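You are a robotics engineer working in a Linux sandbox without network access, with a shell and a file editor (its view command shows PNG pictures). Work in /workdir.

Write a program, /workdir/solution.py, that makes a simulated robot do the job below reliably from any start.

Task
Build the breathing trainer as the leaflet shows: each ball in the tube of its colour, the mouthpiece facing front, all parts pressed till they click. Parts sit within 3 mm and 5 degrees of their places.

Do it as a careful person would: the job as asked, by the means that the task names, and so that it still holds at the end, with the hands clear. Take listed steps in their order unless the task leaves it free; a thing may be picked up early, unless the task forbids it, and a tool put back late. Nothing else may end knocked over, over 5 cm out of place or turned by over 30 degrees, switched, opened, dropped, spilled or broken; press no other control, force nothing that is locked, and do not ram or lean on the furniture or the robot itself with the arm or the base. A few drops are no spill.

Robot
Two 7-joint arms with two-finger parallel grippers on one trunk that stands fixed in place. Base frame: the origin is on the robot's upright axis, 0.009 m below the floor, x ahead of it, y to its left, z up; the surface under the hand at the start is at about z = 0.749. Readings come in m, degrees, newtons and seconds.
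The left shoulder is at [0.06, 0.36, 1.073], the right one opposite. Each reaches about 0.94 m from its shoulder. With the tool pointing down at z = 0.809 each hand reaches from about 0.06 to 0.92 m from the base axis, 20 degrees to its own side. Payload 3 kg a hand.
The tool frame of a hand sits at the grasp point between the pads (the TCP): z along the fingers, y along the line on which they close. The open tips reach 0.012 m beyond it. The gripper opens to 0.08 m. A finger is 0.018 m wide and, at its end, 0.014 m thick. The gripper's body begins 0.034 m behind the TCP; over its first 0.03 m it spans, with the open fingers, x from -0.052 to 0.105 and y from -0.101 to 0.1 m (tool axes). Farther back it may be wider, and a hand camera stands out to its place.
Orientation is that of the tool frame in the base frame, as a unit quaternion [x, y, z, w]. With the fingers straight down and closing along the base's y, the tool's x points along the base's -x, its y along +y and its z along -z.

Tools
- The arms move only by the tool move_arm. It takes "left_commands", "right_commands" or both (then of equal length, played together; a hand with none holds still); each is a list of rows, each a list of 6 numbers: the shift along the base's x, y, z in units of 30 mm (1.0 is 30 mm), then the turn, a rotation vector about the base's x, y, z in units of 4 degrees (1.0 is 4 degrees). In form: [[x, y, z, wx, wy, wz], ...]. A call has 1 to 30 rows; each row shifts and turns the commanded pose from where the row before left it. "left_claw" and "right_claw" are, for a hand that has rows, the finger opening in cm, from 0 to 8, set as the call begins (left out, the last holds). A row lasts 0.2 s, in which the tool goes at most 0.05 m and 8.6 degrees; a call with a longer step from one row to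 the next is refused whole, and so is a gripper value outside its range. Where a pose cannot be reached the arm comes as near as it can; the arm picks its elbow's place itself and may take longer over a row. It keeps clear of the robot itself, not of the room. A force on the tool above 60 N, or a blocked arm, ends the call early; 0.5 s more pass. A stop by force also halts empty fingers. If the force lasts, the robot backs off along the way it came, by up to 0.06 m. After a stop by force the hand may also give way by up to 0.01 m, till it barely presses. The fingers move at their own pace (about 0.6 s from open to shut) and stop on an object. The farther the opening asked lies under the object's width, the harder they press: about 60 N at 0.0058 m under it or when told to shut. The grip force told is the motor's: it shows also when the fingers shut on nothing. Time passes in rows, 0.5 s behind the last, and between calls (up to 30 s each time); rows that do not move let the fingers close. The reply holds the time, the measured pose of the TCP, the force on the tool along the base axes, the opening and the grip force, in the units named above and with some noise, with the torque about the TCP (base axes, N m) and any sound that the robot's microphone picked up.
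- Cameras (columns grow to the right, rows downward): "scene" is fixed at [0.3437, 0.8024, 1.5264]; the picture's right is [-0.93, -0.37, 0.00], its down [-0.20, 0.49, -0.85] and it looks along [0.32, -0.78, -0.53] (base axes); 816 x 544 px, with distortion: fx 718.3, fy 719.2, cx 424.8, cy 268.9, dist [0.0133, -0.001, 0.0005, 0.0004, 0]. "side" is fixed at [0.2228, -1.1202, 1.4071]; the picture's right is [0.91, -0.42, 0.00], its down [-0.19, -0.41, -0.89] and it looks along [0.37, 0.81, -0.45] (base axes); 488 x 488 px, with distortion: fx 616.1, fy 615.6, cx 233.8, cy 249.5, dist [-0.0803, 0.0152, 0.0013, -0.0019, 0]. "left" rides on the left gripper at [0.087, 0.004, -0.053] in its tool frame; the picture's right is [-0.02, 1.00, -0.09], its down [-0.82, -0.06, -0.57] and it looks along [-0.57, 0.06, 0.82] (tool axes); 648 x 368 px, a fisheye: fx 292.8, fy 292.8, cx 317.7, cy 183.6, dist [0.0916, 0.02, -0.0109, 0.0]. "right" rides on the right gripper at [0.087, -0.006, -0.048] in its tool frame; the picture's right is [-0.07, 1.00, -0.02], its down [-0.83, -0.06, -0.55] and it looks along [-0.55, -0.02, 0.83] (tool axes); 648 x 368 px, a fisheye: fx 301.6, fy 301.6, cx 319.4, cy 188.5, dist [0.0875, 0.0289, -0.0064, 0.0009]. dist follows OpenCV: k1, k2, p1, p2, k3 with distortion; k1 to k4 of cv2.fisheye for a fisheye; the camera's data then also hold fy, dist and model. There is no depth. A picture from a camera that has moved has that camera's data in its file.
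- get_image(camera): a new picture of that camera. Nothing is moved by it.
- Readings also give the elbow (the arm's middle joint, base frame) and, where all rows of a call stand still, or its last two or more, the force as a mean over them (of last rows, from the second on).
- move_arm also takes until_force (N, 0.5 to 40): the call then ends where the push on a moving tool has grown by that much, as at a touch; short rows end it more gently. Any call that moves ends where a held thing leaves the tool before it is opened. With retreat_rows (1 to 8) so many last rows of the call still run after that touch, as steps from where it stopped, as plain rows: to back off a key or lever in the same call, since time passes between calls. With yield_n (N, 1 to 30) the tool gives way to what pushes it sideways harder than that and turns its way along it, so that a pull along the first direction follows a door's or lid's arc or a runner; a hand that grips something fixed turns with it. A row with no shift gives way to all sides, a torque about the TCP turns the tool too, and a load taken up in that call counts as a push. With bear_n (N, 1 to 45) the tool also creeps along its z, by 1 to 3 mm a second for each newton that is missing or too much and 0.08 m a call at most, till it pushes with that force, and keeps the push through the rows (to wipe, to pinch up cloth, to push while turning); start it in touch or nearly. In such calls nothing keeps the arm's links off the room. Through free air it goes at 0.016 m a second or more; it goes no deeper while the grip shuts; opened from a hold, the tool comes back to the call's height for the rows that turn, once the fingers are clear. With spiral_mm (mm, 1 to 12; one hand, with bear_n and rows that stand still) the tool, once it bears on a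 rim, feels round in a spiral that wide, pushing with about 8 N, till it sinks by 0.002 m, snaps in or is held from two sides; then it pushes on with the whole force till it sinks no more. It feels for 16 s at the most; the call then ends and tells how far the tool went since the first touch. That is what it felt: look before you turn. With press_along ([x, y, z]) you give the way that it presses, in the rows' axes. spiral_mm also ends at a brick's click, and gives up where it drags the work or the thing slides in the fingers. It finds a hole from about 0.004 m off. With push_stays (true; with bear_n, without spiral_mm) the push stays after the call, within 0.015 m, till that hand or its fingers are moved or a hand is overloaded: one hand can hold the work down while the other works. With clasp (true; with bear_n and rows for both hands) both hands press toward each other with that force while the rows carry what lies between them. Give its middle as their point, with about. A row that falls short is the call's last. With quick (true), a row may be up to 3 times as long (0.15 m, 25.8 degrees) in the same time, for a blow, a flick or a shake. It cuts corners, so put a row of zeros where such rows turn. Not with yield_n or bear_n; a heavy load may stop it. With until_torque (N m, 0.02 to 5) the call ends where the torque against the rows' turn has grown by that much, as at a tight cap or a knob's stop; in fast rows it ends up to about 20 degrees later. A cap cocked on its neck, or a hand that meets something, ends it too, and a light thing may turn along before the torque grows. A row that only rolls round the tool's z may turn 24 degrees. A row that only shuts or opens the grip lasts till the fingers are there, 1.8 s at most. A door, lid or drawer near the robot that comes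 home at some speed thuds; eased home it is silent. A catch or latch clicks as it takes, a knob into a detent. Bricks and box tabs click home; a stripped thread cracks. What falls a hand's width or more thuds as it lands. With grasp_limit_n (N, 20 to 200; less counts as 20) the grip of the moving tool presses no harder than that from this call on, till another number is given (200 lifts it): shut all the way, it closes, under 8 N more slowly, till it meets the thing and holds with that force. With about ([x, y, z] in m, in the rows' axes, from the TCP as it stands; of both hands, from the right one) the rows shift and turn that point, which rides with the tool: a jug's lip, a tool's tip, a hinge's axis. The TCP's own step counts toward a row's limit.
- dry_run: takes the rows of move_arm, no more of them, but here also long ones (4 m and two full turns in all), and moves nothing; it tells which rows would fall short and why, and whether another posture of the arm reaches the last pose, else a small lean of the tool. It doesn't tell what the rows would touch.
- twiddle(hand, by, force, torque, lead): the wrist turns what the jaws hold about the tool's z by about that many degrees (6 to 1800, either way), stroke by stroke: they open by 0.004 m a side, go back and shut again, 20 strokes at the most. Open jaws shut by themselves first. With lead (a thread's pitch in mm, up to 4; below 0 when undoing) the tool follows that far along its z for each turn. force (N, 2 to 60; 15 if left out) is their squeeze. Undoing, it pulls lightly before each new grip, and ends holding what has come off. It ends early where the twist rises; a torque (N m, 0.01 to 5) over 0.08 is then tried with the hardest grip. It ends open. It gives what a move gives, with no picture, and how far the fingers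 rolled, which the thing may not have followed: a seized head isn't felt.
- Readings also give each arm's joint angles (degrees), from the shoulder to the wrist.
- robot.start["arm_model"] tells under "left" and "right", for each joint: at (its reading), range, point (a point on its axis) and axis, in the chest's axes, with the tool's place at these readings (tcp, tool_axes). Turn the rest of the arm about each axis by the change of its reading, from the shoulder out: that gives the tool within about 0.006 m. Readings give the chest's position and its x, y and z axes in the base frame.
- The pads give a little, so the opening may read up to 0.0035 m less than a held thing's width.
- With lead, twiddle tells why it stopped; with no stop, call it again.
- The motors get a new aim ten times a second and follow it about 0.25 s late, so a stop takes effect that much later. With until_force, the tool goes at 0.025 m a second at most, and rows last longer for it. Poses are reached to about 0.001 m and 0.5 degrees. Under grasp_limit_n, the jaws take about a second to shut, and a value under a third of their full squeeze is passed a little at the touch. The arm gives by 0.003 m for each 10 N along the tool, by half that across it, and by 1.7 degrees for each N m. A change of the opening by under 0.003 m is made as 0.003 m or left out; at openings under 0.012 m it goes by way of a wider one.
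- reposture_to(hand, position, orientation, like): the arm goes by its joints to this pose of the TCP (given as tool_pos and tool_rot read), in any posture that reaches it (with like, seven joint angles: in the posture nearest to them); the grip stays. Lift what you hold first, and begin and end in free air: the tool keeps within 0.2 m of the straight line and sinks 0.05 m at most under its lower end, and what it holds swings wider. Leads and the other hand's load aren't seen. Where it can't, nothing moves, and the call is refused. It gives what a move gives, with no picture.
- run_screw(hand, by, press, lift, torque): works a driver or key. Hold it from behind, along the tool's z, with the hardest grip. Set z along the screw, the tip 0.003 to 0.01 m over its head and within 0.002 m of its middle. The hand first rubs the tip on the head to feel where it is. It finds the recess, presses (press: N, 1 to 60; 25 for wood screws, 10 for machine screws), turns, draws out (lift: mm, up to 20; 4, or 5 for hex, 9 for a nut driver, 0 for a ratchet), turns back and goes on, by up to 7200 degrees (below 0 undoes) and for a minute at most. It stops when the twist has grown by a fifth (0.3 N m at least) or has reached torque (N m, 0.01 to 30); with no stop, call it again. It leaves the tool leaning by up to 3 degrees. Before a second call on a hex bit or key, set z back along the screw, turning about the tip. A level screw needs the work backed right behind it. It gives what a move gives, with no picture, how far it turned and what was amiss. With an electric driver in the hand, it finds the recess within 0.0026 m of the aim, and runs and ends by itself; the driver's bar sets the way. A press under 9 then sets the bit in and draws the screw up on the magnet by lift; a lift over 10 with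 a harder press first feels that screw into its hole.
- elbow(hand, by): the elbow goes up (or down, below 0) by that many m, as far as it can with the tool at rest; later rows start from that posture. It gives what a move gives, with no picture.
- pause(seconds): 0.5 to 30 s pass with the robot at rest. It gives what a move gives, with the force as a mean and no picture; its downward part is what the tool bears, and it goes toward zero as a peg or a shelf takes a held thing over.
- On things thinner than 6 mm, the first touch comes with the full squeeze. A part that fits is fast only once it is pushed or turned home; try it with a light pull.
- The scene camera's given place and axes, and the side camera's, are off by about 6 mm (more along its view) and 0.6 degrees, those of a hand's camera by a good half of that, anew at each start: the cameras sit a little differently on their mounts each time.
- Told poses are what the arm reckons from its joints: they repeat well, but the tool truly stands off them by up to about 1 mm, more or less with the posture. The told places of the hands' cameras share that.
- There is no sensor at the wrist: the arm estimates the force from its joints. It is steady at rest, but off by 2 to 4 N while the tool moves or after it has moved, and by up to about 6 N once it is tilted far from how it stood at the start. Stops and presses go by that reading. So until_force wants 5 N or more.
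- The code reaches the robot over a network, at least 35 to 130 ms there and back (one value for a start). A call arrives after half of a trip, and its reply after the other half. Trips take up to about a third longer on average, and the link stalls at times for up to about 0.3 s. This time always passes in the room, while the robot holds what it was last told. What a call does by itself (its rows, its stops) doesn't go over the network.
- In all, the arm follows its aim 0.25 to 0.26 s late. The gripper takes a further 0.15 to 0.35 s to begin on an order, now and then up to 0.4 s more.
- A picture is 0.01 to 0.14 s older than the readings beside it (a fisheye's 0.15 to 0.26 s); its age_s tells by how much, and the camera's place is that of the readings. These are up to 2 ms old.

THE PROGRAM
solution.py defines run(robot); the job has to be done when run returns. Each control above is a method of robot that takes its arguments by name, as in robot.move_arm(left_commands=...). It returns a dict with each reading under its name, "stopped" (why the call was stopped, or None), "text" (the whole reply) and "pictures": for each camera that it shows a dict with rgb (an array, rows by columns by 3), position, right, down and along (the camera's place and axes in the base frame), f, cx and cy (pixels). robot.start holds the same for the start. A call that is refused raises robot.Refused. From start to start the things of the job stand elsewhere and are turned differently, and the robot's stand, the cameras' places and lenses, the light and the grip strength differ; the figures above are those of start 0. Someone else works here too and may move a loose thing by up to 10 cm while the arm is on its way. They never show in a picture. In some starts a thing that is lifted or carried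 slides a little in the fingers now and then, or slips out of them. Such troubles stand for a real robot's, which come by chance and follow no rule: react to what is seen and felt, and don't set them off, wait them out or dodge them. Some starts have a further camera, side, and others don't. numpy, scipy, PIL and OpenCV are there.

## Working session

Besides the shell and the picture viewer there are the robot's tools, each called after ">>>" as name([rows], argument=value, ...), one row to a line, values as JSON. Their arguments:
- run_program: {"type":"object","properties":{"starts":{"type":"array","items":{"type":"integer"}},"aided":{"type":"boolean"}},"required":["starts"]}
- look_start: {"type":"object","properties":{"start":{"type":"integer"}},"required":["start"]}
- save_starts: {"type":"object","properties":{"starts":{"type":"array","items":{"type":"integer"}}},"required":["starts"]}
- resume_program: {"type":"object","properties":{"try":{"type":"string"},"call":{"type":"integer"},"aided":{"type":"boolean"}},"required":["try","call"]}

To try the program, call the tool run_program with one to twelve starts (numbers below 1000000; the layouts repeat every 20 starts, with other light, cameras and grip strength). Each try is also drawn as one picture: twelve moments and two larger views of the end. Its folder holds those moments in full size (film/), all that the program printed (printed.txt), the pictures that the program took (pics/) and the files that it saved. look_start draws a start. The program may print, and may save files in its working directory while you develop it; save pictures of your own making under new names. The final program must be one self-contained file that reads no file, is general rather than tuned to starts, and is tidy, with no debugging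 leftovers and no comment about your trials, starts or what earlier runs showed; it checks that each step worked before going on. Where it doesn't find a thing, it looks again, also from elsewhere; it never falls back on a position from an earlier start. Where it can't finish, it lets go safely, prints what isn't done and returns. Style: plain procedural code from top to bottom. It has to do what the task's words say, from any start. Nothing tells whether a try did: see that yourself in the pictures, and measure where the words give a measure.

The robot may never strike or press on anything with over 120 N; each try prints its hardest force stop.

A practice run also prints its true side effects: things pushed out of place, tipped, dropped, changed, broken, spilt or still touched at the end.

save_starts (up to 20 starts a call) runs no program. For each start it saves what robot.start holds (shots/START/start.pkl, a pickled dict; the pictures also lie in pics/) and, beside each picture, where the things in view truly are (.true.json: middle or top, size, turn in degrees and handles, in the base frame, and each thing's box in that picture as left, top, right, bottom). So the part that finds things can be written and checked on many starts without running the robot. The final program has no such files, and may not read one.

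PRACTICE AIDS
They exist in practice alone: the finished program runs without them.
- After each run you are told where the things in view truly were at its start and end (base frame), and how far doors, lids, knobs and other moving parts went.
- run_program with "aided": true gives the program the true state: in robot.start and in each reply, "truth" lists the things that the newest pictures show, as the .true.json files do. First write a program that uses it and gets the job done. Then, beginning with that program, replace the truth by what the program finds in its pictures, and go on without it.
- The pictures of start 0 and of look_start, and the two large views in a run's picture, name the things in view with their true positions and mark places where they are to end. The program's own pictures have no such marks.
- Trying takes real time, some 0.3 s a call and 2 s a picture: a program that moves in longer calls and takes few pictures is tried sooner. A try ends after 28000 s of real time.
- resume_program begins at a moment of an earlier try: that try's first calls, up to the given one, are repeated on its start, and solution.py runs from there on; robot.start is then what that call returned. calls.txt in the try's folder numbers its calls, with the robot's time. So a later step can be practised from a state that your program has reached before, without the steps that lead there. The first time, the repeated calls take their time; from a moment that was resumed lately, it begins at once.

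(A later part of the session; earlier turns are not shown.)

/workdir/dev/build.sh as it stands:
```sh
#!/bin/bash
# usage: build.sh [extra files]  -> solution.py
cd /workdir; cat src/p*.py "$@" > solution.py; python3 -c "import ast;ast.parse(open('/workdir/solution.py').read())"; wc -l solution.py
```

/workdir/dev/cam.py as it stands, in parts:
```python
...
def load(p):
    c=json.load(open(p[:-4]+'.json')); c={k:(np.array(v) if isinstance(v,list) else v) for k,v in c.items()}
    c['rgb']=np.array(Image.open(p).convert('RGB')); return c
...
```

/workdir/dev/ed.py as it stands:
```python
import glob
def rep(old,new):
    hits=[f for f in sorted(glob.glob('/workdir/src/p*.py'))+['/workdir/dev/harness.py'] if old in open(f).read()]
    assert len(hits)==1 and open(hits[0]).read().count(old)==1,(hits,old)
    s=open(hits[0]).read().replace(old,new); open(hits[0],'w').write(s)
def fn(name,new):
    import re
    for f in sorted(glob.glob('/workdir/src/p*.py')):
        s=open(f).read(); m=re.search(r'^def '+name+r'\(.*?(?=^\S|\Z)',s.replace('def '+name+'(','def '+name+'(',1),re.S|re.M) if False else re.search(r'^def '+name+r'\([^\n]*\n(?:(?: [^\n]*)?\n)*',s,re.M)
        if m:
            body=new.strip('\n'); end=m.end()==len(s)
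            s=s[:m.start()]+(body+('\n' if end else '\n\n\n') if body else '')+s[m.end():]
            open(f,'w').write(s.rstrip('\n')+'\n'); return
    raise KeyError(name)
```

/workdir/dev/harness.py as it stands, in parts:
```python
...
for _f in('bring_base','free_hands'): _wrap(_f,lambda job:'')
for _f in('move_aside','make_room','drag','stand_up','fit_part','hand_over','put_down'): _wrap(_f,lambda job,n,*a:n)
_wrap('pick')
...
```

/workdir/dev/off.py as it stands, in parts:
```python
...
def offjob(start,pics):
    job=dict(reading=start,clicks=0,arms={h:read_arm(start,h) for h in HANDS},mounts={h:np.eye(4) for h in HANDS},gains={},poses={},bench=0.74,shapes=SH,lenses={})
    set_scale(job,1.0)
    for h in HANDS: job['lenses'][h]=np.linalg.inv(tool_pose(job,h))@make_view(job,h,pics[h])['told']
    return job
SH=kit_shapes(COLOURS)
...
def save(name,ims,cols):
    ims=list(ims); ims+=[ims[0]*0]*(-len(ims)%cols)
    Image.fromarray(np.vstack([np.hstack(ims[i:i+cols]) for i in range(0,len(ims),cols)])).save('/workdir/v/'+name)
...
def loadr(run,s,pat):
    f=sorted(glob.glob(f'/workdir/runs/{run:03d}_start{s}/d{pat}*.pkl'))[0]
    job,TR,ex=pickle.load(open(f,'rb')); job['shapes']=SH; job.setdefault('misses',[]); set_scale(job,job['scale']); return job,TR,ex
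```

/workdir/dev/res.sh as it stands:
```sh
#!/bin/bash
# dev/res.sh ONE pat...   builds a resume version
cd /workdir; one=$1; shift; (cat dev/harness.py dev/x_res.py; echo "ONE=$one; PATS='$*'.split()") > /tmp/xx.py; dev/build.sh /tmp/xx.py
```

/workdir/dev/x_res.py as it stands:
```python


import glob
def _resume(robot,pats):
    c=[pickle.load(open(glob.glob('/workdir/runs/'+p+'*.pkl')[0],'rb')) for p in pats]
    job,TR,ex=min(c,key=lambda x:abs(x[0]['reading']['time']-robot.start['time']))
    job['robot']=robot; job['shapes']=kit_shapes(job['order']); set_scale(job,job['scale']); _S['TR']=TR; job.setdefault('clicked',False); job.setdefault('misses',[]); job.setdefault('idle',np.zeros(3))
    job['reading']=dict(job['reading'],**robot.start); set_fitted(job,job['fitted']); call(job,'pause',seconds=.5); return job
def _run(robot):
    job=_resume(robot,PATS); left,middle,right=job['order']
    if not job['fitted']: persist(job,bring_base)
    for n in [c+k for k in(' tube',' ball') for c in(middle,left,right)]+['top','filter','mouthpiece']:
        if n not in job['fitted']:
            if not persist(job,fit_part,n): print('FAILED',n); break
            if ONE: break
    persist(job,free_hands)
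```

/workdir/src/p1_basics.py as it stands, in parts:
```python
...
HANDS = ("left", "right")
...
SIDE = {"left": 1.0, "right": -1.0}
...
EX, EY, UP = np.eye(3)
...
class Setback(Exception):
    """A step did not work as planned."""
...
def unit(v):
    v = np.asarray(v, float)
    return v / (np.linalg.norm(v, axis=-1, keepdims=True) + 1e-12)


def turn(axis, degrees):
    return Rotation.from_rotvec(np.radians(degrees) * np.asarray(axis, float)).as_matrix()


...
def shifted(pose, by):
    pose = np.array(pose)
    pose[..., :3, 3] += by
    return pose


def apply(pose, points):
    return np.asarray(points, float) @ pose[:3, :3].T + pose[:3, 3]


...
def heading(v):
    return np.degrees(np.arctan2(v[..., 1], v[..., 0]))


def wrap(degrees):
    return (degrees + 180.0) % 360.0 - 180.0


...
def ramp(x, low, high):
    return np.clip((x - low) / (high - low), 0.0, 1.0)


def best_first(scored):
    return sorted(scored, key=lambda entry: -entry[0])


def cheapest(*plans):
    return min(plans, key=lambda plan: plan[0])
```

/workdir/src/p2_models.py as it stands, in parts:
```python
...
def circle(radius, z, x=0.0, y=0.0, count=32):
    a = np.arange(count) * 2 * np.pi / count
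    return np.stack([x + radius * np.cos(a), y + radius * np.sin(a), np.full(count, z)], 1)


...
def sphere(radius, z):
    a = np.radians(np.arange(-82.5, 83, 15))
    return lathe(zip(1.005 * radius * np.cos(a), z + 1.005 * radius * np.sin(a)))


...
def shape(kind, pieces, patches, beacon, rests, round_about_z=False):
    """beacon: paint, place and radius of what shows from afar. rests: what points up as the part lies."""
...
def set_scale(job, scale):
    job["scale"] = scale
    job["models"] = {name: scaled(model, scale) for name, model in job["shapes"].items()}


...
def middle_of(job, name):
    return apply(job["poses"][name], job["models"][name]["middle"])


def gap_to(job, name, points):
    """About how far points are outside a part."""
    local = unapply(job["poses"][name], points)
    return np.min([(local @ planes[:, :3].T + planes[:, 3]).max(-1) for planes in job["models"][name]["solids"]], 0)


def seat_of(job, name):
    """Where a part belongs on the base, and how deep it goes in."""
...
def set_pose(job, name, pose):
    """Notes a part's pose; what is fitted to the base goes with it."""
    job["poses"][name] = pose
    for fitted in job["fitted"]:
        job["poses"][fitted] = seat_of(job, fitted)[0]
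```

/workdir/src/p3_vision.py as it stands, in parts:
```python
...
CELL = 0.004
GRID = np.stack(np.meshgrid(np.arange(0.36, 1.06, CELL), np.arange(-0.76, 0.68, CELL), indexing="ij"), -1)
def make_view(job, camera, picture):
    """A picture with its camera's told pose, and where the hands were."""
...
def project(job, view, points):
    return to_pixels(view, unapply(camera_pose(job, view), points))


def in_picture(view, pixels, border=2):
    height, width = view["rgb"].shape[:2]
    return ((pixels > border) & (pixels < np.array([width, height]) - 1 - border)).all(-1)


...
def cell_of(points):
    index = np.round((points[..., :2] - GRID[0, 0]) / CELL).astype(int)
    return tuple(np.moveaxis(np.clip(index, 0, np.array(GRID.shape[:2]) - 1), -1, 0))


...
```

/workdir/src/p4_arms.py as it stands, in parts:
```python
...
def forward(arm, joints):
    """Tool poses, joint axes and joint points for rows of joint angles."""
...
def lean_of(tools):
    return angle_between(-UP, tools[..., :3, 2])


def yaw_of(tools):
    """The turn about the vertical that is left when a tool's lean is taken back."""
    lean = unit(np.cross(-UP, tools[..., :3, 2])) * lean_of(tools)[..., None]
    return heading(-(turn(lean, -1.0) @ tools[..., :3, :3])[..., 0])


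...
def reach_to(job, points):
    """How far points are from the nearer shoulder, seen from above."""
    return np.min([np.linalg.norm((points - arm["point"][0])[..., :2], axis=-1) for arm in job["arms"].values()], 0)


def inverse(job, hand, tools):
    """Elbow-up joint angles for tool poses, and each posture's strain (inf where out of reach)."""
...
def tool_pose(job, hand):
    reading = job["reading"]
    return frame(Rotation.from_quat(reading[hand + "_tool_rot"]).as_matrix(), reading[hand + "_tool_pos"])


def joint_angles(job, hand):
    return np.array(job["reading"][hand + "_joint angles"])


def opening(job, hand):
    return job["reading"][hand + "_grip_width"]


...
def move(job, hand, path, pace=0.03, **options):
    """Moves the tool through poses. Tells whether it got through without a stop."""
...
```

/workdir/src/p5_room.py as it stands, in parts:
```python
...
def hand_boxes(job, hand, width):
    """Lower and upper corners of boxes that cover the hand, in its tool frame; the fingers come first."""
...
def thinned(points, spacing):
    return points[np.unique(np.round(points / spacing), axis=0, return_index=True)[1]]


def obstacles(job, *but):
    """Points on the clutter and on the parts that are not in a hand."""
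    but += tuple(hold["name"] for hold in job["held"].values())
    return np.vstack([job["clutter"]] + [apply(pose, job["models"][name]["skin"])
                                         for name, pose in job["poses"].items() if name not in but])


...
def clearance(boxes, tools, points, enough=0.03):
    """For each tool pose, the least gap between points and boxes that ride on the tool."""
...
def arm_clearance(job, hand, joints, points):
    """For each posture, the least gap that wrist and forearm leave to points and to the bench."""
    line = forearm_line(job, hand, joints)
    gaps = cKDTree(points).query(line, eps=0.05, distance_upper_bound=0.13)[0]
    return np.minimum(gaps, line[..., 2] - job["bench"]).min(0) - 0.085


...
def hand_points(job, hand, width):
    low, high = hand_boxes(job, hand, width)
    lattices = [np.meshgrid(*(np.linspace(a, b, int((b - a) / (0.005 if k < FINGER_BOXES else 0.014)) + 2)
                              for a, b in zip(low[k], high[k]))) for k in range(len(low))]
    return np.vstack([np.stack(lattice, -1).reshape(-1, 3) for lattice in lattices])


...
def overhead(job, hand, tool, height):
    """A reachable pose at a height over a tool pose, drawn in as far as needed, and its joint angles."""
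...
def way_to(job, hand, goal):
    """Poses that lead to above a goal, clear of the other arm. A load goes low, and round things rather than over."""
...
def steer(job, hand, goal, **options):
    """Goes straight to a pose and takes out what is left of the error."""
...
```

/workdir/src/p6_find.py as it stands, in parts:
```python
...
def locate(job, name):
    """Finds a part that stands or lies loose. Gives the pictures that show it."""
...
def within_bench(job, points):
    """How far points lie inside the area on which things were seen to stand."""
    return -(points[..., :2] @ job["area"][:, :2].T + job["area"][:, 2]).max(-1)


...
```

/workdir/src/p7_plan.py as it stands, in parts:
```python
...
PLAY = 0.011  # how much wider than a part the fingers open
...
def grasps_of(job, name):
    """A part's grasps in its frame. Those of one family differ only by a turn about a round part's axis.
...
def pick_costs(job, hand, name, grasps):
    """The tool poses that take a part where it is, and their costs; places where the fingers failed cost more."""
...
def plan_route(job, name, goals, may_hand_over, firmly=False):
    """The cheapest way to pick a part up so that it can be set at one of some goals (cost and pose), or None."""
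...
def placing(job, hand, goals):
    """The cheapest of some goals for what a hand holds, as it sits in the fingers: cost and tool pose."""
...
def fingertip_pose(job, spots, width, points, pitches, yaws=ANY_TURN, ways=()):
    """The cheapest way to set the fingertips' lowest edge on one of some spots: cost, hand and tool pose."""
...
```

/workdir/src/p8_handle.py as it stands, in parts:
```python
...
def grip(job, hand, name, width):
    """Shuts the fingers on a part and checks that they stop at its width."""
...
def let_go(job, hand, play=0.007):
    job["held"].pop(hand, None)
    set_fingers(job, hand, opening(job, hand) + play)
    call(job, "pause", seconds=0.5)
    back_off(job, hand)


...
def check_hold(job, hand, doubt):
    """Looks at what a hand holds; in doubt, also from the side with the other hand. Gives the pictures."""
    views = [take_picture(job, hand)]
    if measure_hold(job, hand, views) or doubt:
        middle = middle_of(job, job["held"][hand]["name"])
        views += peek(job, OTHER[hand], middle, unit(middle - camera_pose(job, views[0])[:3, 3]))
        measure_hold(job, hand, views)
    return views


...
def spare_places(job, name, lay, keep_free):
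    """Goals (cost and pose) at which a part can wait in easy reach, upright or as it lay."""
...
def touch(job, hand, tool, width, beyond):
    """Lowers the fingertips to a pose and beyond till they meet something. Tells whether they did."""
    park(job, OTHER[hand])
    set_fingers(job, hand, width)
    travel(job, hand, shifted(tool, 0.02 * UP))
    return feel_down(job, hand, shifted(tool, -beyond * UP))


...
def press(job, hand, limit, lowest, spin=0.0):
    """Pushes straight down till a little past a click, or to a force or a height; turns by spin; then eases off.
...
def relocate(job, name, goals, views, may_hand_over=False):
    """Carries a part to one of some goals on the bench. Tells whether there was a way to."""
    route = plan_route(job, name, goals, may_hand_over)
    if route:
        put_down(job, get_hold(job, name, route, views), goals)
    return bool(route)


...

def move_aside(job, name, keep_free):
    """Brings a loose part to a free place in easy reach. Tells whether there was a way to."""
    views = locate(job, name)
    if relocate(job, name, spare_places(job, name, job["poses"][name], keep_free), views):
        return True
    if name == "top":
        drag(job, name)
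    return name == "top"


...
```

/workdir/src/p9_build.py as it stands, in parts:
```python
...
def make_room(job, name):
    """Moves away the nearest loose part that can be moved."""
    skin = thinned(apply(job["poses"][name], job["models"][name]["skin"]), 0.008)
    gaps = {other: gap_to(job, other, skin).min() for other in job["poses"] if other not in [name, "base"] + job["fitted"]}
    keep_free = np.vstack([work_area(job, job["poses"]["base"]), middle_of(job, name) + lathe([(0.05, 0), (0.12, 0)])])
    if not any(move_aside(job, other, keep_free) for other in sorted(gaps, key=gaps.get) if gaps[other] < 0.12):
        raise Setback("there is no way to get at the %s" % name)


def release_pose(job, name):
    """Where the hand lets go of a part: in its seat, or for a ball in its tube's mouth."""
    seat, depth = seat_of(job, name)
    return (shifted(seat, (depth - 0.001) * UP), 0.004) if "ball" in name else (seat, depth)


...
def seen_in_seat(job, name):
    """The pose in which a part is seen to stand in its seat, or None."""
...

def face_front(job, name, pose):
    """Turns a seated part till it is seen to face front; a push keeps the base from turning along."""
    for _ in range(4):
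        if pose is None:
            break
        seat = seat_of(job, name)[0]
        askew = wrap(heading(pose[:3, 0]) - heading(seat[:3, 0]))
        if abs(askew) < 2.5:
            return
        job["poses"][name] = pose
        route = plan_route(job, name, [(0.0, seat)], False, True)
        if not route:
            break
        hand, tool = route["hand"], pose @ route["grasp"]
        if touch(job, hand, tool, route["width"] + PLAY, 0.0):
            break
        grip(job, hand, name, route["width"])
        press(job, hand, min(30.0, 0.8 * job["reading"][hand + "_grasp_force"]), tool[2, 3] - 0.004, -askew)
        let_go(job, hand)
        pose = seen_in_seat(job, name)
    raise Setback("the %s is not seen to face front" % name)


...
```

View /workdir/v/a.png

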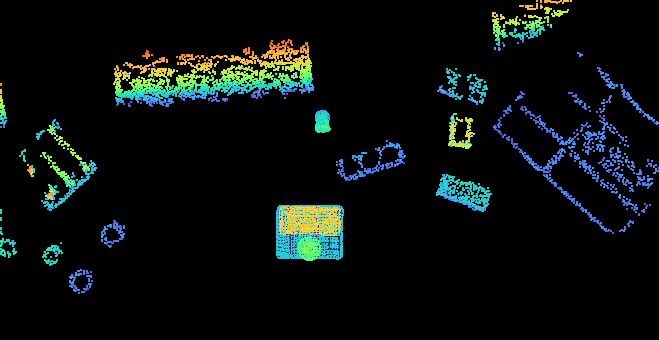

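```bash
cd /workdir && cp -r src /tmp/src_028 && cat > /tmp/e.py <<'E'
exec(open('/workdir/dev/ed.py').read())
fn('drag','''
def grip_in_place(job, name, goal):
    """Grips a part of the trainer by a grasp that also suits a goal. Gives the hand."""
    route = plan_route(job, name, [(0.0, goal)], False, name != "base")
    if not route or touch(job, route["hand"], job["poses"][name] @ route["grasp"], route["width"] + PLAY, 0.0):
        raise Setback("there is no room to grip the %s" % name)
    grip(job, route["hand"], name, route["width"])
    return route["hand"]


def room_to_slide(job, name, way, points):
    """The least gap, seen from above, that a part keeps to points when it slides along a way."""
    skin, others = apply(job["poses"][name], job["models"][name]["skin"]), cKDTree(points[:, :2])
    return min(others.query((skin + share * way)[:, :2])[0].min() for share in (0.35, 0.7, 1.0))


def plan_drag(job, name):
    """How a fingertip best slides a flat part toward the arms: cost, hand, tool pose and way."""
    points, middle, best = obstacles(job, name), middle_of(job, name), (np.inf, None, None, None)
    height = apply(job["poses"][name], job["models"][name]["skin"])[:, 2].max()
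    for length, bearing in product((0.13, 0.09, 0.05), range(90, 271, 15)) if name == "top" else []:
        way = length * turn(UP, bearing) @ EX
        room = room_to_slide(job, name, way, points)
        extra = 30 * max(0.72, reach_to(job, middle + way)) + 4 * ramp(room, 0.04, 0)
        if room > 0.005 and within_bench(job, middle + way) > 0.03 and extra < best[0]:
            spots = [middle + ahead * unit(way) for ahead in (0.014, 0.03, 0.045)]
            spots = [np.append(spot[:2], height) for spot in spots if gap_to(job, name, spot) < -0.007]
            cost, hand, tool = fingertip_pose(job, spots, 0.01, points, range(-60, 61, 15), ways=[way])
            best = cheapest(best, (cost + extra, hand, tool, way))
    return best


def drag(job, name):
    """Slides a flat part toward the arms under a fingertip. Tells whether there was a way to."""
    cost, hand, tool, way = plan_drag(job, name)
    if not np.isfinite(cost):
        return False
    if touch(job, hand, tool, 0.01, 0.006):
        move(job, hand, [shifted(tool_pose(job, hand), way)], pace=0.005, bear_n=7, press_along=[0, 0, -1])
        job["poses"][name] = shifted(job["poses"][name], way)
    steer(job, hand, shifted(tool_pose(job, hand), 0.04 * UP))
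    return True


def slide_trainer(job, name):
    """Slides the trainer along the bench to where it leaves the way to a part free. Tells whether there is such a place."""
    base, grasps, best = job["poses"]["base"], grasps_of(job, name), (np.inf, None)
    for x, y in product((0.6, 0.65, 0.7), np.linspace(-0.18, 0.18, 7)):
        way, trial = np.array([x, y, base[2, 3]]) - base[:3, 3], dict(job, poses=dict(job["poses"]))
        if np.linalg.norm(way) > 0.04 and room_to_slide(job, "base", way, obstacles(job, "base", *job["fitted"])) > 0.012:
            set_pose(trial, "base", shifted(base, way))
            cost = min(plan_drag(trial, name)[0], *(pick_costs(trial, hand, name, grasps)[1].min() for hand in HANDS))
            best = cheapest(best, (cost + 8 * np.hypot(x - 0.65, y), way))
    if not np.isfinite(best[0]):
        return False
    locate(job, "base")
    handle = "filter" if "filter" in job["fitted"] else "base"
    hand = grip_in_place(job, handle, job["poses"][handle])
    start = tool_pose(job, hand)
    move(job, hand, [shifted(start, best[1])], pace=0.005, until_force=15)
    set_pose(job, "base", shifted(job["poses"]["base"], (tool_pose(job, hand) - start)[:3, 3] * [1, 1, 0]))
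    let_go(job, hand)
    locate(job, "base")
    return True
''')
fn('move_aside','''
def move_aside(job, name, keep_free):
    """Brings a loose part to a free place in easy reach. Tells whether there was a way to."""
    views = locate(job, name)
    return relocate(job, name, spare_places(job, name, job["poses"][name], keep_free), views) or drag(job, name)
''')
fn('face_front','''
def face_front(job, name, pose):
    """Turns a seated part till it is seen to face front; a push keeps the base from turning along."""
    for _ in range(4):
        if pose is None:
            break
        seat = seat_of(job, name)[0]
        askew = wrap(heading(pose[:3, 0]) - heading(seat[:3, 0]))
        if abs(askew) < 2.5:
            return
        job["poses"][name] = pose
        hand = grip_in_place(job, name, seat)
        push = min(30.0, 0.8 * job["reading"][hand + "_grasp_force"])
        press(job, hand, push, tool_pose(job, hand)[2, 3] - 0.004, -askew)
        let_go(job, hand)
        pose = seen_in_seat(job, name)
    raise Setback("the %s is not seen to face front" % name)
''')
rep('''    """Moves away the nearest loose part that can be moved."""''','''    """Moves away the nearest loose part that can be moved, or else the trainer."""''')
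rep('''    if not any(move_aside(job, other, keep_free) for other in sorted(gaps, key=gaps.get) if gaps[other] < 0.12):
        raise''','''    if any(move_aside(job, other, keep_free) for other in sorted(gaps, key=gaps.get) if gaps[other] < 0.12):
        return
    if name == "base" or not slide_trainer(job, name):
        raise''')
rep("'move_aside','make_room','drag',","'move_aside','make_room','drag','slide_trainer','grip_in_place',")
E
python /tmp/e.py && sed -i 's/way, trial = /way, moved = /; s/set_pose(trial,/set_pose(moved,/; s/plan_drag(trial, name)/plan_drag(moved, name)/; s/pick_costs(trial,/pick_costs(moved,/' src/p8_handle.py && grep -n "trial" src/*.py; sed -n '/^def cheapest/,/^def /p;/^def shifted/,/^def /p' src/p1_basics.py; dev/res.sh 1 034_start33/d0827_inspect
```

```text
def shifted(pose, by):
    pose = np.array(pose)
    pose[..., :3, 3] += by
    return pose


def apply(pose, points):
def cheapest(*plans):
    return min(plans, key=lambda plan: plan[0])
2318 solution.py
```

>>> resume_program(try="034_start33", call=827, aided=true)

```text
start 33: the program ran to its end; ended at 1575 s after 161 calls; force stops 0; side effects: none; picture: runs/035_start33/film.png
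truly, at the start (base frame, m): trainer base middle [0.726, 0.086, 0.801], turned -72.0 degrees; red ball middle [0.782, -0.09, 0.761], turned 19.0 degrees; yellow ball middle [0.81, -0.177, 0.761], turned -93.0 degrees; green ball middle [0.796, -0.133, 0.761], turned -44.0 degrees; red banded tube middle [0.812, 0.371, 0.757], turned 94.0 degrees; yellow banded tube middle [0.732, 0.326, 0.796], turned -66.0 degrees; green banded tube middle [0.833, 0.197, 0.757], turned 119.0 degrees; trainer top middle [0.639, -0.039, 0.751], turned 117.0 degrees; breath filter middle [0.712, -0.222, 0.766], turned -53.0 degrees; mouthpiece middle [0.883, -0.029, 0.768], turned -88.0 degrees; blue dust cap middle [0.633, 0.434, 0.749], turned -136.0 degrees; burn gel box middle [0.727, -0.339, 0.758], turned -109.0 degrees; grooved post middle [0.73, 0.575, 0.833], turned -137.0 degrees; white dust cap middle [0.531, 0.503, 0.749], turned -49.0 degrees; ball holder middle [0.796, -0.133, 0.748], turned -72.0 degrees; small mirror middle [0.822, 0.529, 0.791], turned -137.0 degrees
truly, at the end (base frame, m): trainer base middle [0.581, 0.182, 0.801], turned -98.0 degrees; red ball middle [0.6, 0.224, 0.763], turned 103.0 degrees; yellow ball middle [0.594, 0.18, 0.763], turned 68.0 degrees; green ball middle [0.588, 0.137, 0.763], turned -151.0 degrees; red banded tube middle [0.601, 0.224, 0.806], turned 55.0 degrees; yellow banded tube middle [0.595, 0.18, 0.806], turned -13.0 degrees; green banded tube middle [0.589, 0.137, 0.806], turned 43.0 degrees; trainer top middle [0.606, 0.179, 0.861], turned -98.0 degrees; breath filter middle [0.545, 0.187, 0.791], turned 60.0 degrees; mouthpiece middle [0.536, 0.189, 0.828], turned -99.0 degrees; grooved post middle [0.73, 0.575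, 0.833], turned -137.0 degrees; blue eye cup middle [0.589, 0.564, 0.761], turned -33.0 degrees; white eye cup middle [0.605, 0.665, 0.761], turned -115.0 degrees; grooved post middle [0.783, 0.624, 0.833], turned -137.0 degrees; white dust cap middle [0.531, 0.503, 0.749], turned -49.0 degrees; brown carton right bottom flap middle [0.705, -0.648, 0.746], turned to -0.0 degrees (shut 90.0, open 0.0)
truly, parts that move: brown carton right bottom flap turns from 90 (shut) to 0 (open) degrees: -0 at the start, -0 to -0 on the way, -0 at the end; brown carton back bottom flap turns from 90 (shut) to 0 (open) degrees: 0 at the start, 0 to 0 on the way, 0 at the end; brown carton back wall turns from 90 (shut) to 0 (open) degrees: 178 at the start, 178 to 178 on the way, 178 at the end; brown carton front bottom flap turns from 90 (shut) to 0 (open) degrees: 0 at the start, 0 to 0 on the way, 0 at the end; brown carton left bottom flap turns from 90 (shut) to 0 (open) degrees: 0 at the start, 0 to 0 on the way, 0 at the end
```

```bash
cd /workdir && cut -c1-170 runs/035_start33/trace.txt
```

```text
   1 fit_part mouthpiece
  11  inspect -> mouthpiece 0.69 at (892.6 -27.8 741.6) tilt 0 err(0.5 0.8 -0.1) tilt 0/0 yaw -88/-88 
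  11  plan_route -> mouthpiece NONE 
  11  stand_up mouthpiece
  11  move_aside mouthpiece
  21   inspect -> mouthpiece 0.67 at (892.4 -28.0 741.8) tilt 0 err(0.3 0.6 0.0) tilt 0/0 yaw -88/-88 
  21   plan_route -> mouthpiece NONE 
  21   drag mouthpiece
  21  make_room mouthpiece
  21   slide_trainer mouthpiece
  31    inspect -> base 0.65 at (640.6 -0.2 742.2) tilt 0 err(-0.3 -0.2 -0.0) tilt 0/0 yaw -91/-90 [5s]
  31    grip_in_place filter
  31     plan_route -> filter 1.9 left handover=False at(0.0 0.0 50.1) (604.3 0.2 816.9) lean 30 yaw 179 [10s]
  59    inspect -> base 0.73 at (600.4 60.3 742.3) tilt 0 err(-0.6 0.3 0.1) tilt 0/0 yaw -91/-91 [6s]
  71  inspect -> mouthpiece 0.67 at (891.6 -28.9 742.3) tilt 0 err(-0.5 -0.3 0.5) tilt 0/0 yaw -87/-88 
  71  plan_route -> mouthpiece 10.8 right handover=False at(0.0 -3.1 24.5) (888.5 -29.0 766.8) lean 50 yaw -177 
  89   measure_hold -> mouthpiece 0.72 w29.1 f48 err(-0.3 0.1 0.5) tilt 1/1 yaw -88/-89 v1 slid 0.58  
  95    measure_hold -> mouthpiece 0.80 w29.1 f48 err(-1.1 0.2 -0.4) tilt 0/0 yaw -91/-92 v1 slid 0.53  
 110     peek -> 2 
 110    check_base -> 0.69 n1025 err(0.2 -0.0 0.3) tilt 0/0 yaw -98/-98 [9s]
 115    measure_hold -> mouthpiece 0.77 w29.1 f48 err(-0.5 -0.4 -0.2) tilt 0/0 yaw -98/-99 v1 slid 0.53  
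 115    check_base -> 0.81 n963 err(-0.2 0.0 0.1) tilt 0/0 yaw -98/-98 
 117   line_up -> right(540.9 187.5 826.3) lean 50 yaw 172 [11s]
 118   stopped row 6 (right hand): the force on the tool changed by as much as was a (540.8 187.7 837.8)
 124   press -> limit 20 above lowest -2.9 f -1 
 134    heard snap [-1, 25]
 137   press -> limit 48 above lowest 2.2 f -1 
 140  insert -> True [11s]
 152  seen_in_seat -> mouthpiece 0.75 off(0.1 -0.6 -0.2) 1 askew -1.0 err(-1.1 -0.6 -0.6) tilt 0/0 yaw -98/-99 
 152 free_hands 
 159  !! reposture_to 
 161 FINAL yellowt(0.5 -0.0 0.3) tilt 0/0 redtube(0.6 -0.2 0.3) tilt 0/0 greentu(0.3 -0.8 0.3) tilt 0/0 yellowb(1.5 -0.0 0.1) redball(1.6 -0.2 0.1) greenba(1.3 -0.8 0.1) 
 161 cpu 44
```

View /workdir/runs/035_start33/film.png

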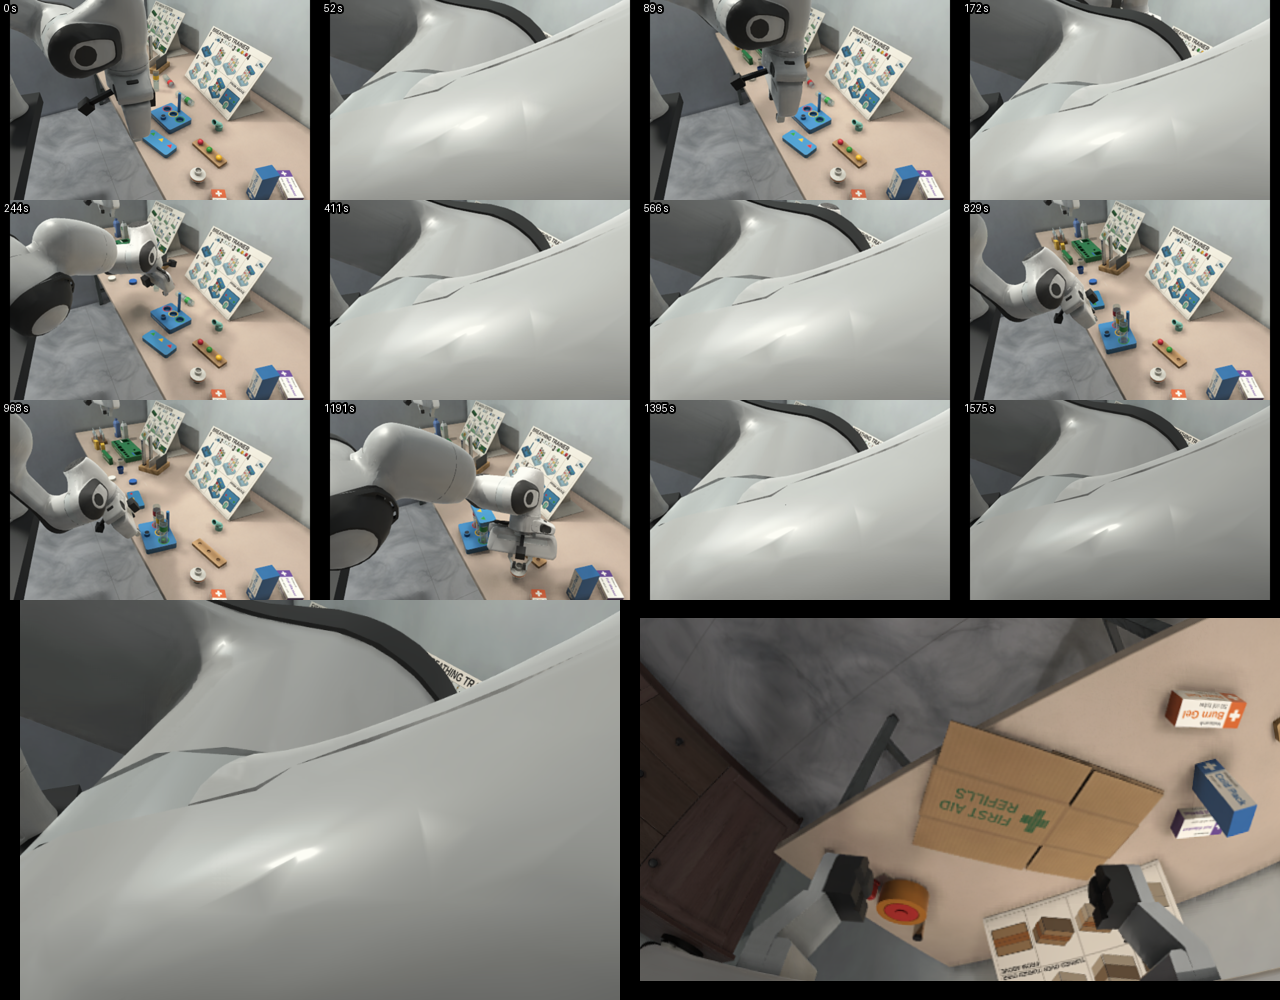

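```bash
cd /workdir && ls runs/035_start33/ runs/035_start33/film runs/035_start33/pics | tr '\n' ' ' | cut -c1-1500; echo; awk '$1>=885 && $1<=925 {printf "%s:%s:%s ",$1-827,$2,$4}' runs/035_start33/calls.txt; cat > /tmp/t.py <<'E'
exec(open('/workdir/dev/off.py').read())
for f in sorted(glob.glob('runs/035_start33/d*.pkl')):
    job,TR,ex=pickle.load(open(f,'rb')); t=TR['trainer base']; print(f[17:],t['centre'],t['yaw'],t['n'])
E
python /tmp/t.py
```

```text
runs/035_start33/: calls.txt d0011_inspect_mouthpiece.pkl d0011_plan_mouthpiece.pkl d0021_inspect_mouthpiece.pkl d0021_plan_mouthpiece.pkl d0031_inspect_base.pkl d0031_plan_filter.pkl d0059_inspect_base.pkl d0071_inspect_mouthpiece.pkl d0071_plan_mouthpiece.pkl d0089_hold_mouthpiece.pkl d0095_hold_mouthpiece.pkl d0115_hold_mouthpiece.pkl d0152_seated_mouthpiece.pkl film film.png pics printed.txt solution.py trace.txt  runs/035_start33/film: 00_0s.png 01_52s.png 02_89s.png 03_172s.png 04_244s.png 05_411s.png 06_566s.png 07_829s.png 08_968s.png 09_1191s.png 10_1395s.png 11_1575s.png  runs/035_start33/pics: 1003_right.json 1003_right.png 1035_right.json 1035_right.png 1041_right.json 1041_right.png 1050_scene.json 1050_scene.png 885_right.json 885_right.png 891_right.json 891_right.png 896_right.json 896_right.png 901_right.json 901_right.png 906_right.json 906_right.png 911_right.json 911_right.png 916_right.json 916_right.png 939_left.json 939_left.png 945_left.json 945_left.png 952_left.json 952_left.png 958_left.json 958_left.png 969_right.json 969_right.png 976_right.json 976_right.png 982_right.json 982_right.png 988_left.json 988_left.png 996_left.json 996_left.png 

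58:1381.2:pause 59:1381.2:get_image 60:1386.8:dry_run 61:1392.6:move_arm 62:1394.0:move_arm 63:1394.8:move_arm 64:1396.1:pause 65:1396.2:get_image 66:1396.3:dry_run 67:1402.9:move_arm 68:1404.6:move_arm 69:1405.4:move_arm 70:1406.8:pause 71:1406.9:get_image 72:1408.4:dry_run 73:1415.0:move_arm 74:1417.2:move_arm 75:1418.0:move_arm 76:1419.3:move_arm 77:1419.5:dry_run 78:1426.0:move_arm 79:1429.5:move_arm 80:1430.9:move_arm 81:1432.3:pause 82:1432.3:get_image 83:1434.3:move_arm 84:1437.4:move_arm 85:1438.5:move_arm 86:1439.6:pause 87:1441.0:move_arm 88:1442.3:pause 89:1442.4:get_image 90:1443.3:dry_run 91:1449.9:move_arm 92:1454.0:move_arm 93:1455.4:move_arm 94:1456.8:pause 95:1456.8:get_image 96:1459.0:move_arm 97:1459.1:dry_run 98:1464.3:move_arm d0011_inspect_mouthpiece.pkl [0.641, 0.0, 0.801] -90.0 11
d0011_plan_mouthpiece.pkl [0.641, 0.0, 0.801] -90.0 11
d0021_inspect_mouthpiece.pkl [0.641, 0.0, 0.801] -90.0 21
d0021_plan_mouthpiece.pkl [0.641, 0.0, 0.801] -90.0 21
d0031_inspect_base.pkl [0.641, 0.0, 0.801] -90.0 31
d0031_plan_filter.pkl [0.641, 0.0, 0.801] -90.0 31
d0059_inspect_base.pkl [0.601, 0.06, 0.801] -91.0 59
d0071_inspect_mouthpiece.pkl [0.601, 0.06, 0.801] -91.0 71
d0071_plan_mouthpiece.pkl [0.601, 0.06, 0.801] -91.0 71
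d0089_hold_mouthpiece.pkl [0.601, 0.06, 0.801] -91.0 89
d0095_hold_mouthpiece.pkl [0.581, 0.182, 0.801] -98.0 95
d0115_hold_mouthpiece.pkl [0.581, 0.182, 0.801] -98.0 115
d0152_seated_mouthpiece.pkl [0.581, 0.182, 0.801] -98.0 152
```

```bash
cd /workdir && cat > /tmp/t.py <<'E'
exec(open('/workdir/dev/off.py').read())
job,TR,(n,h,v)=loadr(35,33,'0089_hold')
goal,depth=release_pose(job,n); cost,planned=placing(job,h,[(0.,goal)])
g=overhead(job,h,shifted(planned,-0.02*goal[:3,1]+(depth+.03)*UP),0.)[0]
way=np.array(way_to(job,h,g)); P=obstacles(job)
J,s=inverse(job,h,way); print('real',joint_angles(job,h))
ac=arm_clearance(job,h,J,P); hc=clearance(hand_boxes(job,h,opening(job,h)),way,P,.1)
pl=forward(job['arms'][h],J)[2]
for k,T in enumerate(way): print(T[:3,3],round(lean_of(T)),round(yaw_of(T)),J[k].round(),f'arm {ac[k]:.3f} hand {hc[k]:.3f}',pl[k,5],pl[k,6])
job2,TR,_=loadr(35,33,'0095_hold'); print('real',joint_angles(job2,h),tool_pose(job2,h)[:3,3])
E
python /tmp/t.py
```

```text
real [  31.4   84.7  -24.4   42.   -16.4   10.7 -128.8]
[ 0.889 -0.029  0.806] 50 -177 [  30.   81.  -21.   46.  -24.   10. -125.] arm 0.023 hand 0.048 [ 0.701 -0.109  0.9  ] [ 0.812 -0.032  0.87 ]
[ 0.879 -0.042  0.806] 50 -178 [  34.   76.  -25.   56.  -20.    6. -125.] arm 0.022 hand 0.040 [ 0.69  -0.12   0.902] [ 0.802 -0.044  0.871]
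[ 0.868 -0.055  0.806] 49 -178 [  37.   73.  -29.   64.  -16.    2. -127.] arm 0.022 hand 0.034 [ 0.678 -0.129  0.902] [ 0.792 -0.056  0.871]
[ 0.862 -0.049  0.81 ] 49 -179 [  38.   72.  -29.   66.  -18.    3. -124.] arm 0.019 hand 0.035 [ 0.674 -0.123  0.909] [ 0.786 -0.049  0.876]
[ 0.855 -0.043  0.812] 49 -179 [  40.   71.  -30.   68.  -19.    3. -122.] arm 0.016 hand 0.034 [ 0.669 -0.117  0.915] [ 0.78  -0.043  0.878]
[ 0.848 -0.038  0.82 ] 48 -180 [  41.   69.  -30.   70.  -21.    4. -120.] arm 0.018 hand 0.036 [ 0.664 -0.111  0.926] [ 0.773 -0.036  0.887]
[ 0.84  -0.032  0.82 ] 48 180 [  42.   68.  -31.   72.  -22.    4. -118.] arm 0.014 hand 0.032 [ 0.658 -0.105  0.929] [ 0.766 -0.03   0.887]
[ 0.837 -0.008  0.824] 48 179 [  42.   68.  -28.   68.  -28.    9. -113.] arm 0.014 hand 0.033 [ 0.659 -0.082  0.939] [ 0.763 -0.004  0.891]
[0.834 0.017 0.824] 48 179 [  41.   69.  -25.   64.  -32.   13. -110.] arm 0.005 hand 0.031 [ 0.658 -0.057  0.943] [0.76  0.021 0.891]
[0.83  0.041 0.829] 48 179 [  41.   70.  -22.   60.  -34.   18. -109.] arm -0.000 hand 0.033 [ 0.655 -0.032  0.95 ] [0.756 0.046 0.897]
[0.825 0.065 0.83 ] 47 178 [  41.   72.  -20.   55.  -35.   22. -109.] arm -0.003 hand 0.031 [ 0.65  -0.007  0.952] [0.752 0.07  0.898]
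[0.82  0.089 0.839] 47 178 [  41.   73.  -18.   50.  -35.   27. -110.] arm 0.006 hand 0.034 [0.644 0.019 0.961] [0.747 0.095 0.907]
[0.81  0.093 0.846] 47 178 [  43.   70.  -18.   54.  -37.   26. -107.] arm 0.016 hand 0.033 [0.636 0.023 0.971] [0.737 0.099 0.914]
[0.804 0.116 0.855] 47 178 [  43.   72.  -16.   49.  -36.   31. -108.] arm 0.024 hand 0.035 [0.629 0.048 0.979] [0.731 0.123 0.923]
[0.793 0.12  0.856] 47 177 [  45.   70.  -17.   53.  -37.   30. -106.] arm 0.027 hand 0.028 [0.62  0.051 0.982] [0.72  0.127 0.924]
[0.781 0.123 0.856] 47 177 [  46.   67.  -18.   57.  -39.   29. -104.] arm 0.030 hand 0.022 [0.61  0.054 0.985] [0.708 0.131 0.924]
[0.774 0.146 0.856] 47 177 [  47.   70.  -17.   52.  -38.   33. -104.] arm 0.029 hand 0.022 [0.603 0.078 0.984] [0.701 0.154 0.924]
[0.767 0.168 0.863] 47 177 [  47.   73.  -15.   45.  -37.   37. -105.] arm 0.035 hand 0.029 [0.594 0.101 0.99 ] [0.694 0.176 0.931]
[0.755 0.171 0.864] 47 177 [  49.   70.  -16.   51.  -39.   36. -103.] arm 0.039 hand 0.030 [0.584 0.103 0.993] [0.681 0.179 0.931]
[0.742 0.173 0.871] 48 177 [  51.   66.  -17.   57.  -40.   35. -100.] arm 0.176 hand 0.029 [0.573 0.104 1.003] [0.668 0.181 0.938]
[0.729 0.175 0.879] 48 177 [ 52.  63. -17.  61. -42.  34. -98.] arm 0.186 hand 0.033 [0.562 0.106 1.013] [0.655 0.183 0.946]
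[0.715 0.177 0.879] 48 177 [ 54.  61. -18.  65. -43.  33. -95.] arm 0.188 hand 0.025 [0.551 0.106 1.016] [0.642 0.185 0.946]
[0.701 0.178 0.879] 48 177 [ 56.  58. -19.  69. -45.  32. -93.] arm 0.191 hand 0.021 [0.539 0.107 1.018] [0.628 0.186 0.946]
[0.688 0.179 0.885] 48 177 [ 57.  56. -19.  73. -47.  32. -91.] arm 0.198 hand 0.026 [0.528 0.107 1.025] [0.613 0.187 0.952]
[0.673 0.18  0.885] 48 177 [ 59.  54. -20.  76. -49.  31. -88.] arm 0.197 hand 0.026 [0.516 0.107 1.028] [0.599 0.187 0.951]
[0.659 0.181 0.901] 49 177 [ 60.  50. -19.  80. -51.  31. -86.] arm 0.213 hand 0.035 [0.503 0.106 1.045] [0.584 0.187 0.968]
[0.64  0.162 0.915] 49 178 [ 60.  44. -19.  89. -57.  30. -82.] arm 0.226 hand 0.032 [0.488 0.086 1.063] [0.565 0.167 0.981]
[0.62  0.142 0.915] 49 178 [ 61.  39. -19.  96. -63.  28. -76.] arm 0.226 hand 0.031 [0.474 0.066 1.069] [0.545 0.147 0.981]
[0.6   0.122 0.915] 49 178 [ 60.  35. -18. 102. -70.  28. -70.] arm 0.225 hand 0.031 [0.46  0.047 1.074] [0.525 0.126 0.98 ]
[0.58  0.102 0.915] 49 179 [ 59.  30. -16. 108. -77.  28. -65.] arm 0.225 hand 0.033 [0.446 0.028 1.079] [0.504 0.105 0.98 ]
[0.56  0.082 0.915] 50 179 [ 57.  26. -13. 114. -84.  29. -59.] arm 0.224 hand 0.045 [0.431 0.009 1.084] [0.484 0.083 0.98 ]
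[0.54  0.061 0.915] 50 179 [ 54.  22. -11. 120. -90.  29. -54.] arm 0.224 hand 0.060 [ 0.415 -0.011  1.088] [0.464 0.061 0.98 ]
real [104.   53.6 -63.1 126.  -24.5  -4.3 -88.7] [0.54  0.061 0.871]
```

```bash
cd /workdir && ls shots | tr '\n' ' '; cat > /tmp/t.py <<'E'
exec(open('/workdir/dev/off.py').read())
ims=[]
for s in sorted(glob.glob('shots/*/start.pkl')):
    st=pickle.load(open(s,'rb')); job=offjob(st,st['pictures'])
    for c in ('scene','side'):
        if c not in st['pictures']: continue
        v=make_view(job,c,st['pictures'][c])
        for h in HANDS:
            T,ax,pl=forward(job['arms'][h],joint_angles(job,h)[None]); w=pl[0,5]; a=ax[0,5]
            q=project(job,v,np.array([w+k*a for k in(-.13,-.065,0,.065,.13)]))
            if in_picture(v,q,25).all():
                im=v['rgb'].copy()
                for k,p in enumerate(q): cv2.circle(im,tuple(p.astype(int)),4,[(0,0,255),(0,0,255),(0,255,0),(255,0,0),(255,0,0)][k],-1)
                x,y=q[2].astype(int); im=np.pad(im,((200,200),(200,200),(0,0)))[y+50:y+350,x+50:x+350].copy(); cv2.putText(im,s[6:9]+c+h,(2,12),0,.45,(255,255,0),1)
                ims.append((np.linalg.norm(q[0]-q[4]),im))
print(len(ims),{h:job['arms'][h]['axis'][5] for h in HANDS})
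save('a.png',[i for _,i in best_first(ims)[:8]],4)
E
python /tmp/t.py
```

```text
0 1 10 11 12 13 14 15 16 17 18 19 2 3 4 5 6 7 8 9 28 {'left': array([-0.428,  0.904,  0.   ]), 'right': array([ 0.872,  0.49 , -0.   ])}
```

View /workdir/v/a.png

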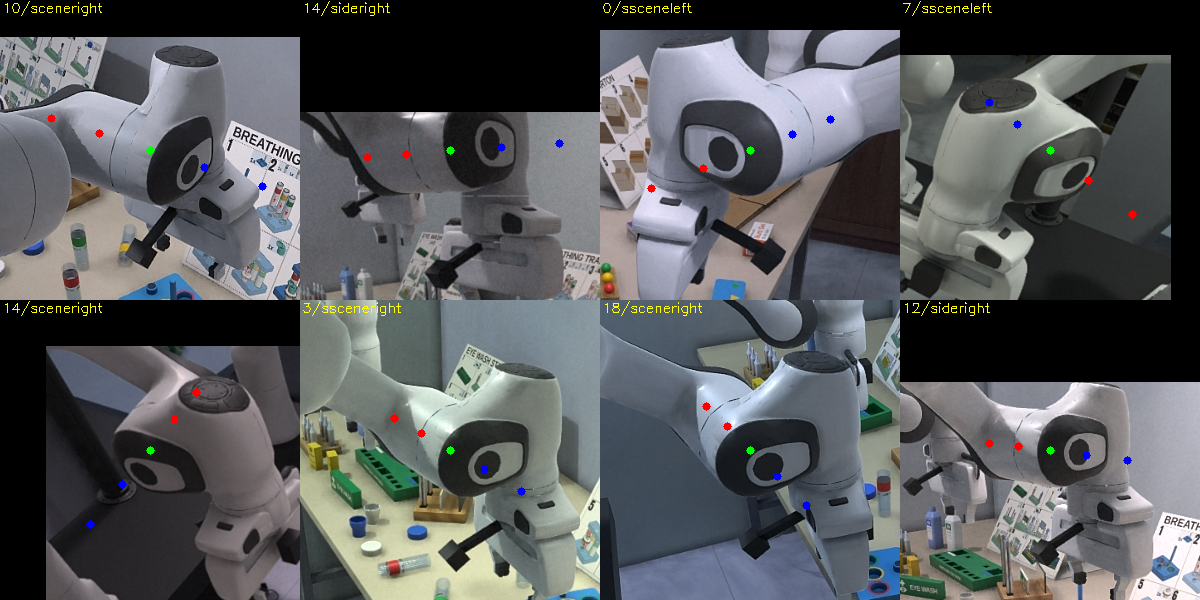

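```bash
cd /workdir && cat > /tmp/t.py <<'E'
exec(open('/workdir/dev/off.py').read())
out={}
for f in sorted(glob.glob('runs/03[45]_start*/d*_hold_*.pkl')):
    job,TR,(n,h,v)=pickle.load(open(f,'rb')); job['shapes']=SH; set_scale(job,job['scale'])
    here=arm_clearance(job,h,inverse(job,h,tool_pose(job,h))[0],obstacles(job))[0]
    r=[here,np.nan,np.nan,np.nan,0,0]
    if n!='base':
        goal,depth=release_pose(job,n); cost,planned=placing(job,h,[(0.,goal)]); r[1]=cost
        if np.isfinite(cost):
            t=time.time(); way=np.array(way_to(job,h,overhead(job,h,shifted(planned,(depth+.03)*UP),0.)[0])); r[5]=time.time()-t
            J,s=inverse(job,h,way)
            r[2]=way[:,2,3].mean()-job['bench']; r[3]=arm_clearance(job,h,J,obstacles(job)).min(); r[4]=np.isinf(s).sum()
    out[f]=r
pickle.dump(out,open(sys.argv[1],'wb'))
E
export OMP_NUM_THREADS=1 OPENBLAS_NUM_THREADS=1
grep -c "bulge" src/p5_room.py; python /tmp/t.py /tmp/old.pkl & sleep 5
cat > /tmp/e.py <<'E'
exec(open('/workdir/dev/ed.py').read())
fn('forearm_line','''
def forearm_line(job, hand, joints):
    """For each posture, the middles of balls that cover wrist and forearm; the two join in a bulge at one side."""
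    tools, axes, places = forward(job["arms"][hand], joints)
    forearm = np.linspace(places[:, 4], places[:, 3], 6)[:4]
    return np.array([tools[:, :3, 3] - 0.21 * tools[:, :3, 2], *forearm, *(forearm[:2] - 0.04 * SIDE[hand] * axes[:, 5])])
''')
fn('free_heights','''
def height_map(job, floor, radius):
    """For each cell, the top of what stands within a radius of it, or a floor."""
    points, heights = obstacles(job), np.full(GRID.shape[:2], floor)
    np.maximum.at(heights, cell_of(points), points[:, 2])
    return cv2.dilate(heights, cv2.getStructuringElement(cv2.MORPH_ELLIPSE, [2 * round(radius / CELL) + 1] * 2))


def free_heights(job, hand, tools, floor):
    """For tool poses, the height from which hand, load and forearm pass over what is under them, and over a floor."""
    body = [thinned(hand_points(job, hand, opening(job, hand)), 0.01), thinned(sphere(0.075, -0.21), 0.02)]
    if hand in job["held"]:
        hold = job["held"][hand]
        body.append(thinned(apply(hold["pose"], job["models"][hold["name"]]["skin"]), 0.007))
    body, heights = np.vstack(body), height_map(job, floor, 0.02)
    placed = (apply(tool, body) for tool in tools)
    for_hand = 0.02 + np.array([np.max(heights[cell_of(points)] - points[:, 2]) for points in placed])
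    joints, strain = inverse(job, hand, tools)
    line = forearm_line(job, hand, joints)
    for_arm = np.max(height_map(job, job["bench"], 0.07)[cell_of(line)] - line[..., 2], 0)
    for_arm += 0.08 + 0.05 * ramp(lean_of(tools), 10, 45)  # a leaning wrist sinks when the elbow drifts
    return tools[:, 2, 3] + np.maximum(for_hand, np.where(np.isfinite(strain), for_arm, -np.inf))
''')
E
python /tmp/e.py; python /tmp/t.py /tmp/new.pkl; wait; python - <<'E'
import pickle,numpy as np
np.set_printoptions(precision=3,suppress=True,linewidth=160)
a,b=[pickle.load(open(f'/tmp/{k}.pkl','rb')) for k in('old','new')]
A,B=np.array(list(a.values())),np.array(list(b.values())); print(len(A),np.nanmean(A[:,2]),np.nanmean(B[:,2]),A[:,5].max(),B[:,5].max())
for f in a:
    x,y=np.array(a[f]),np.array(b[f])
    if y[0]<.01 or (np.isfinite(x[1]) and y[1]-x[1]>.3) or abs(y[2]-x[2])>.01 or y[3]<.015 or y[4]>x[4]: print(f[5:-4],x[:5],y[:5])
E
```

```text
0
194 0.1563804887688417 0.1564730518257185 0.3111298084259033 0.5257906913757324
035_start33/d0089_hold_mouthpiece [ 0.014  2.572  0.119 -0.001  0.   ] [0.003 2.572 0.125 0.003 0.   ]
```

```bash
cd /workdir && dev/res.sh 1 034_start33/d0827_inspect
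```

```text
2329 solution.py
```

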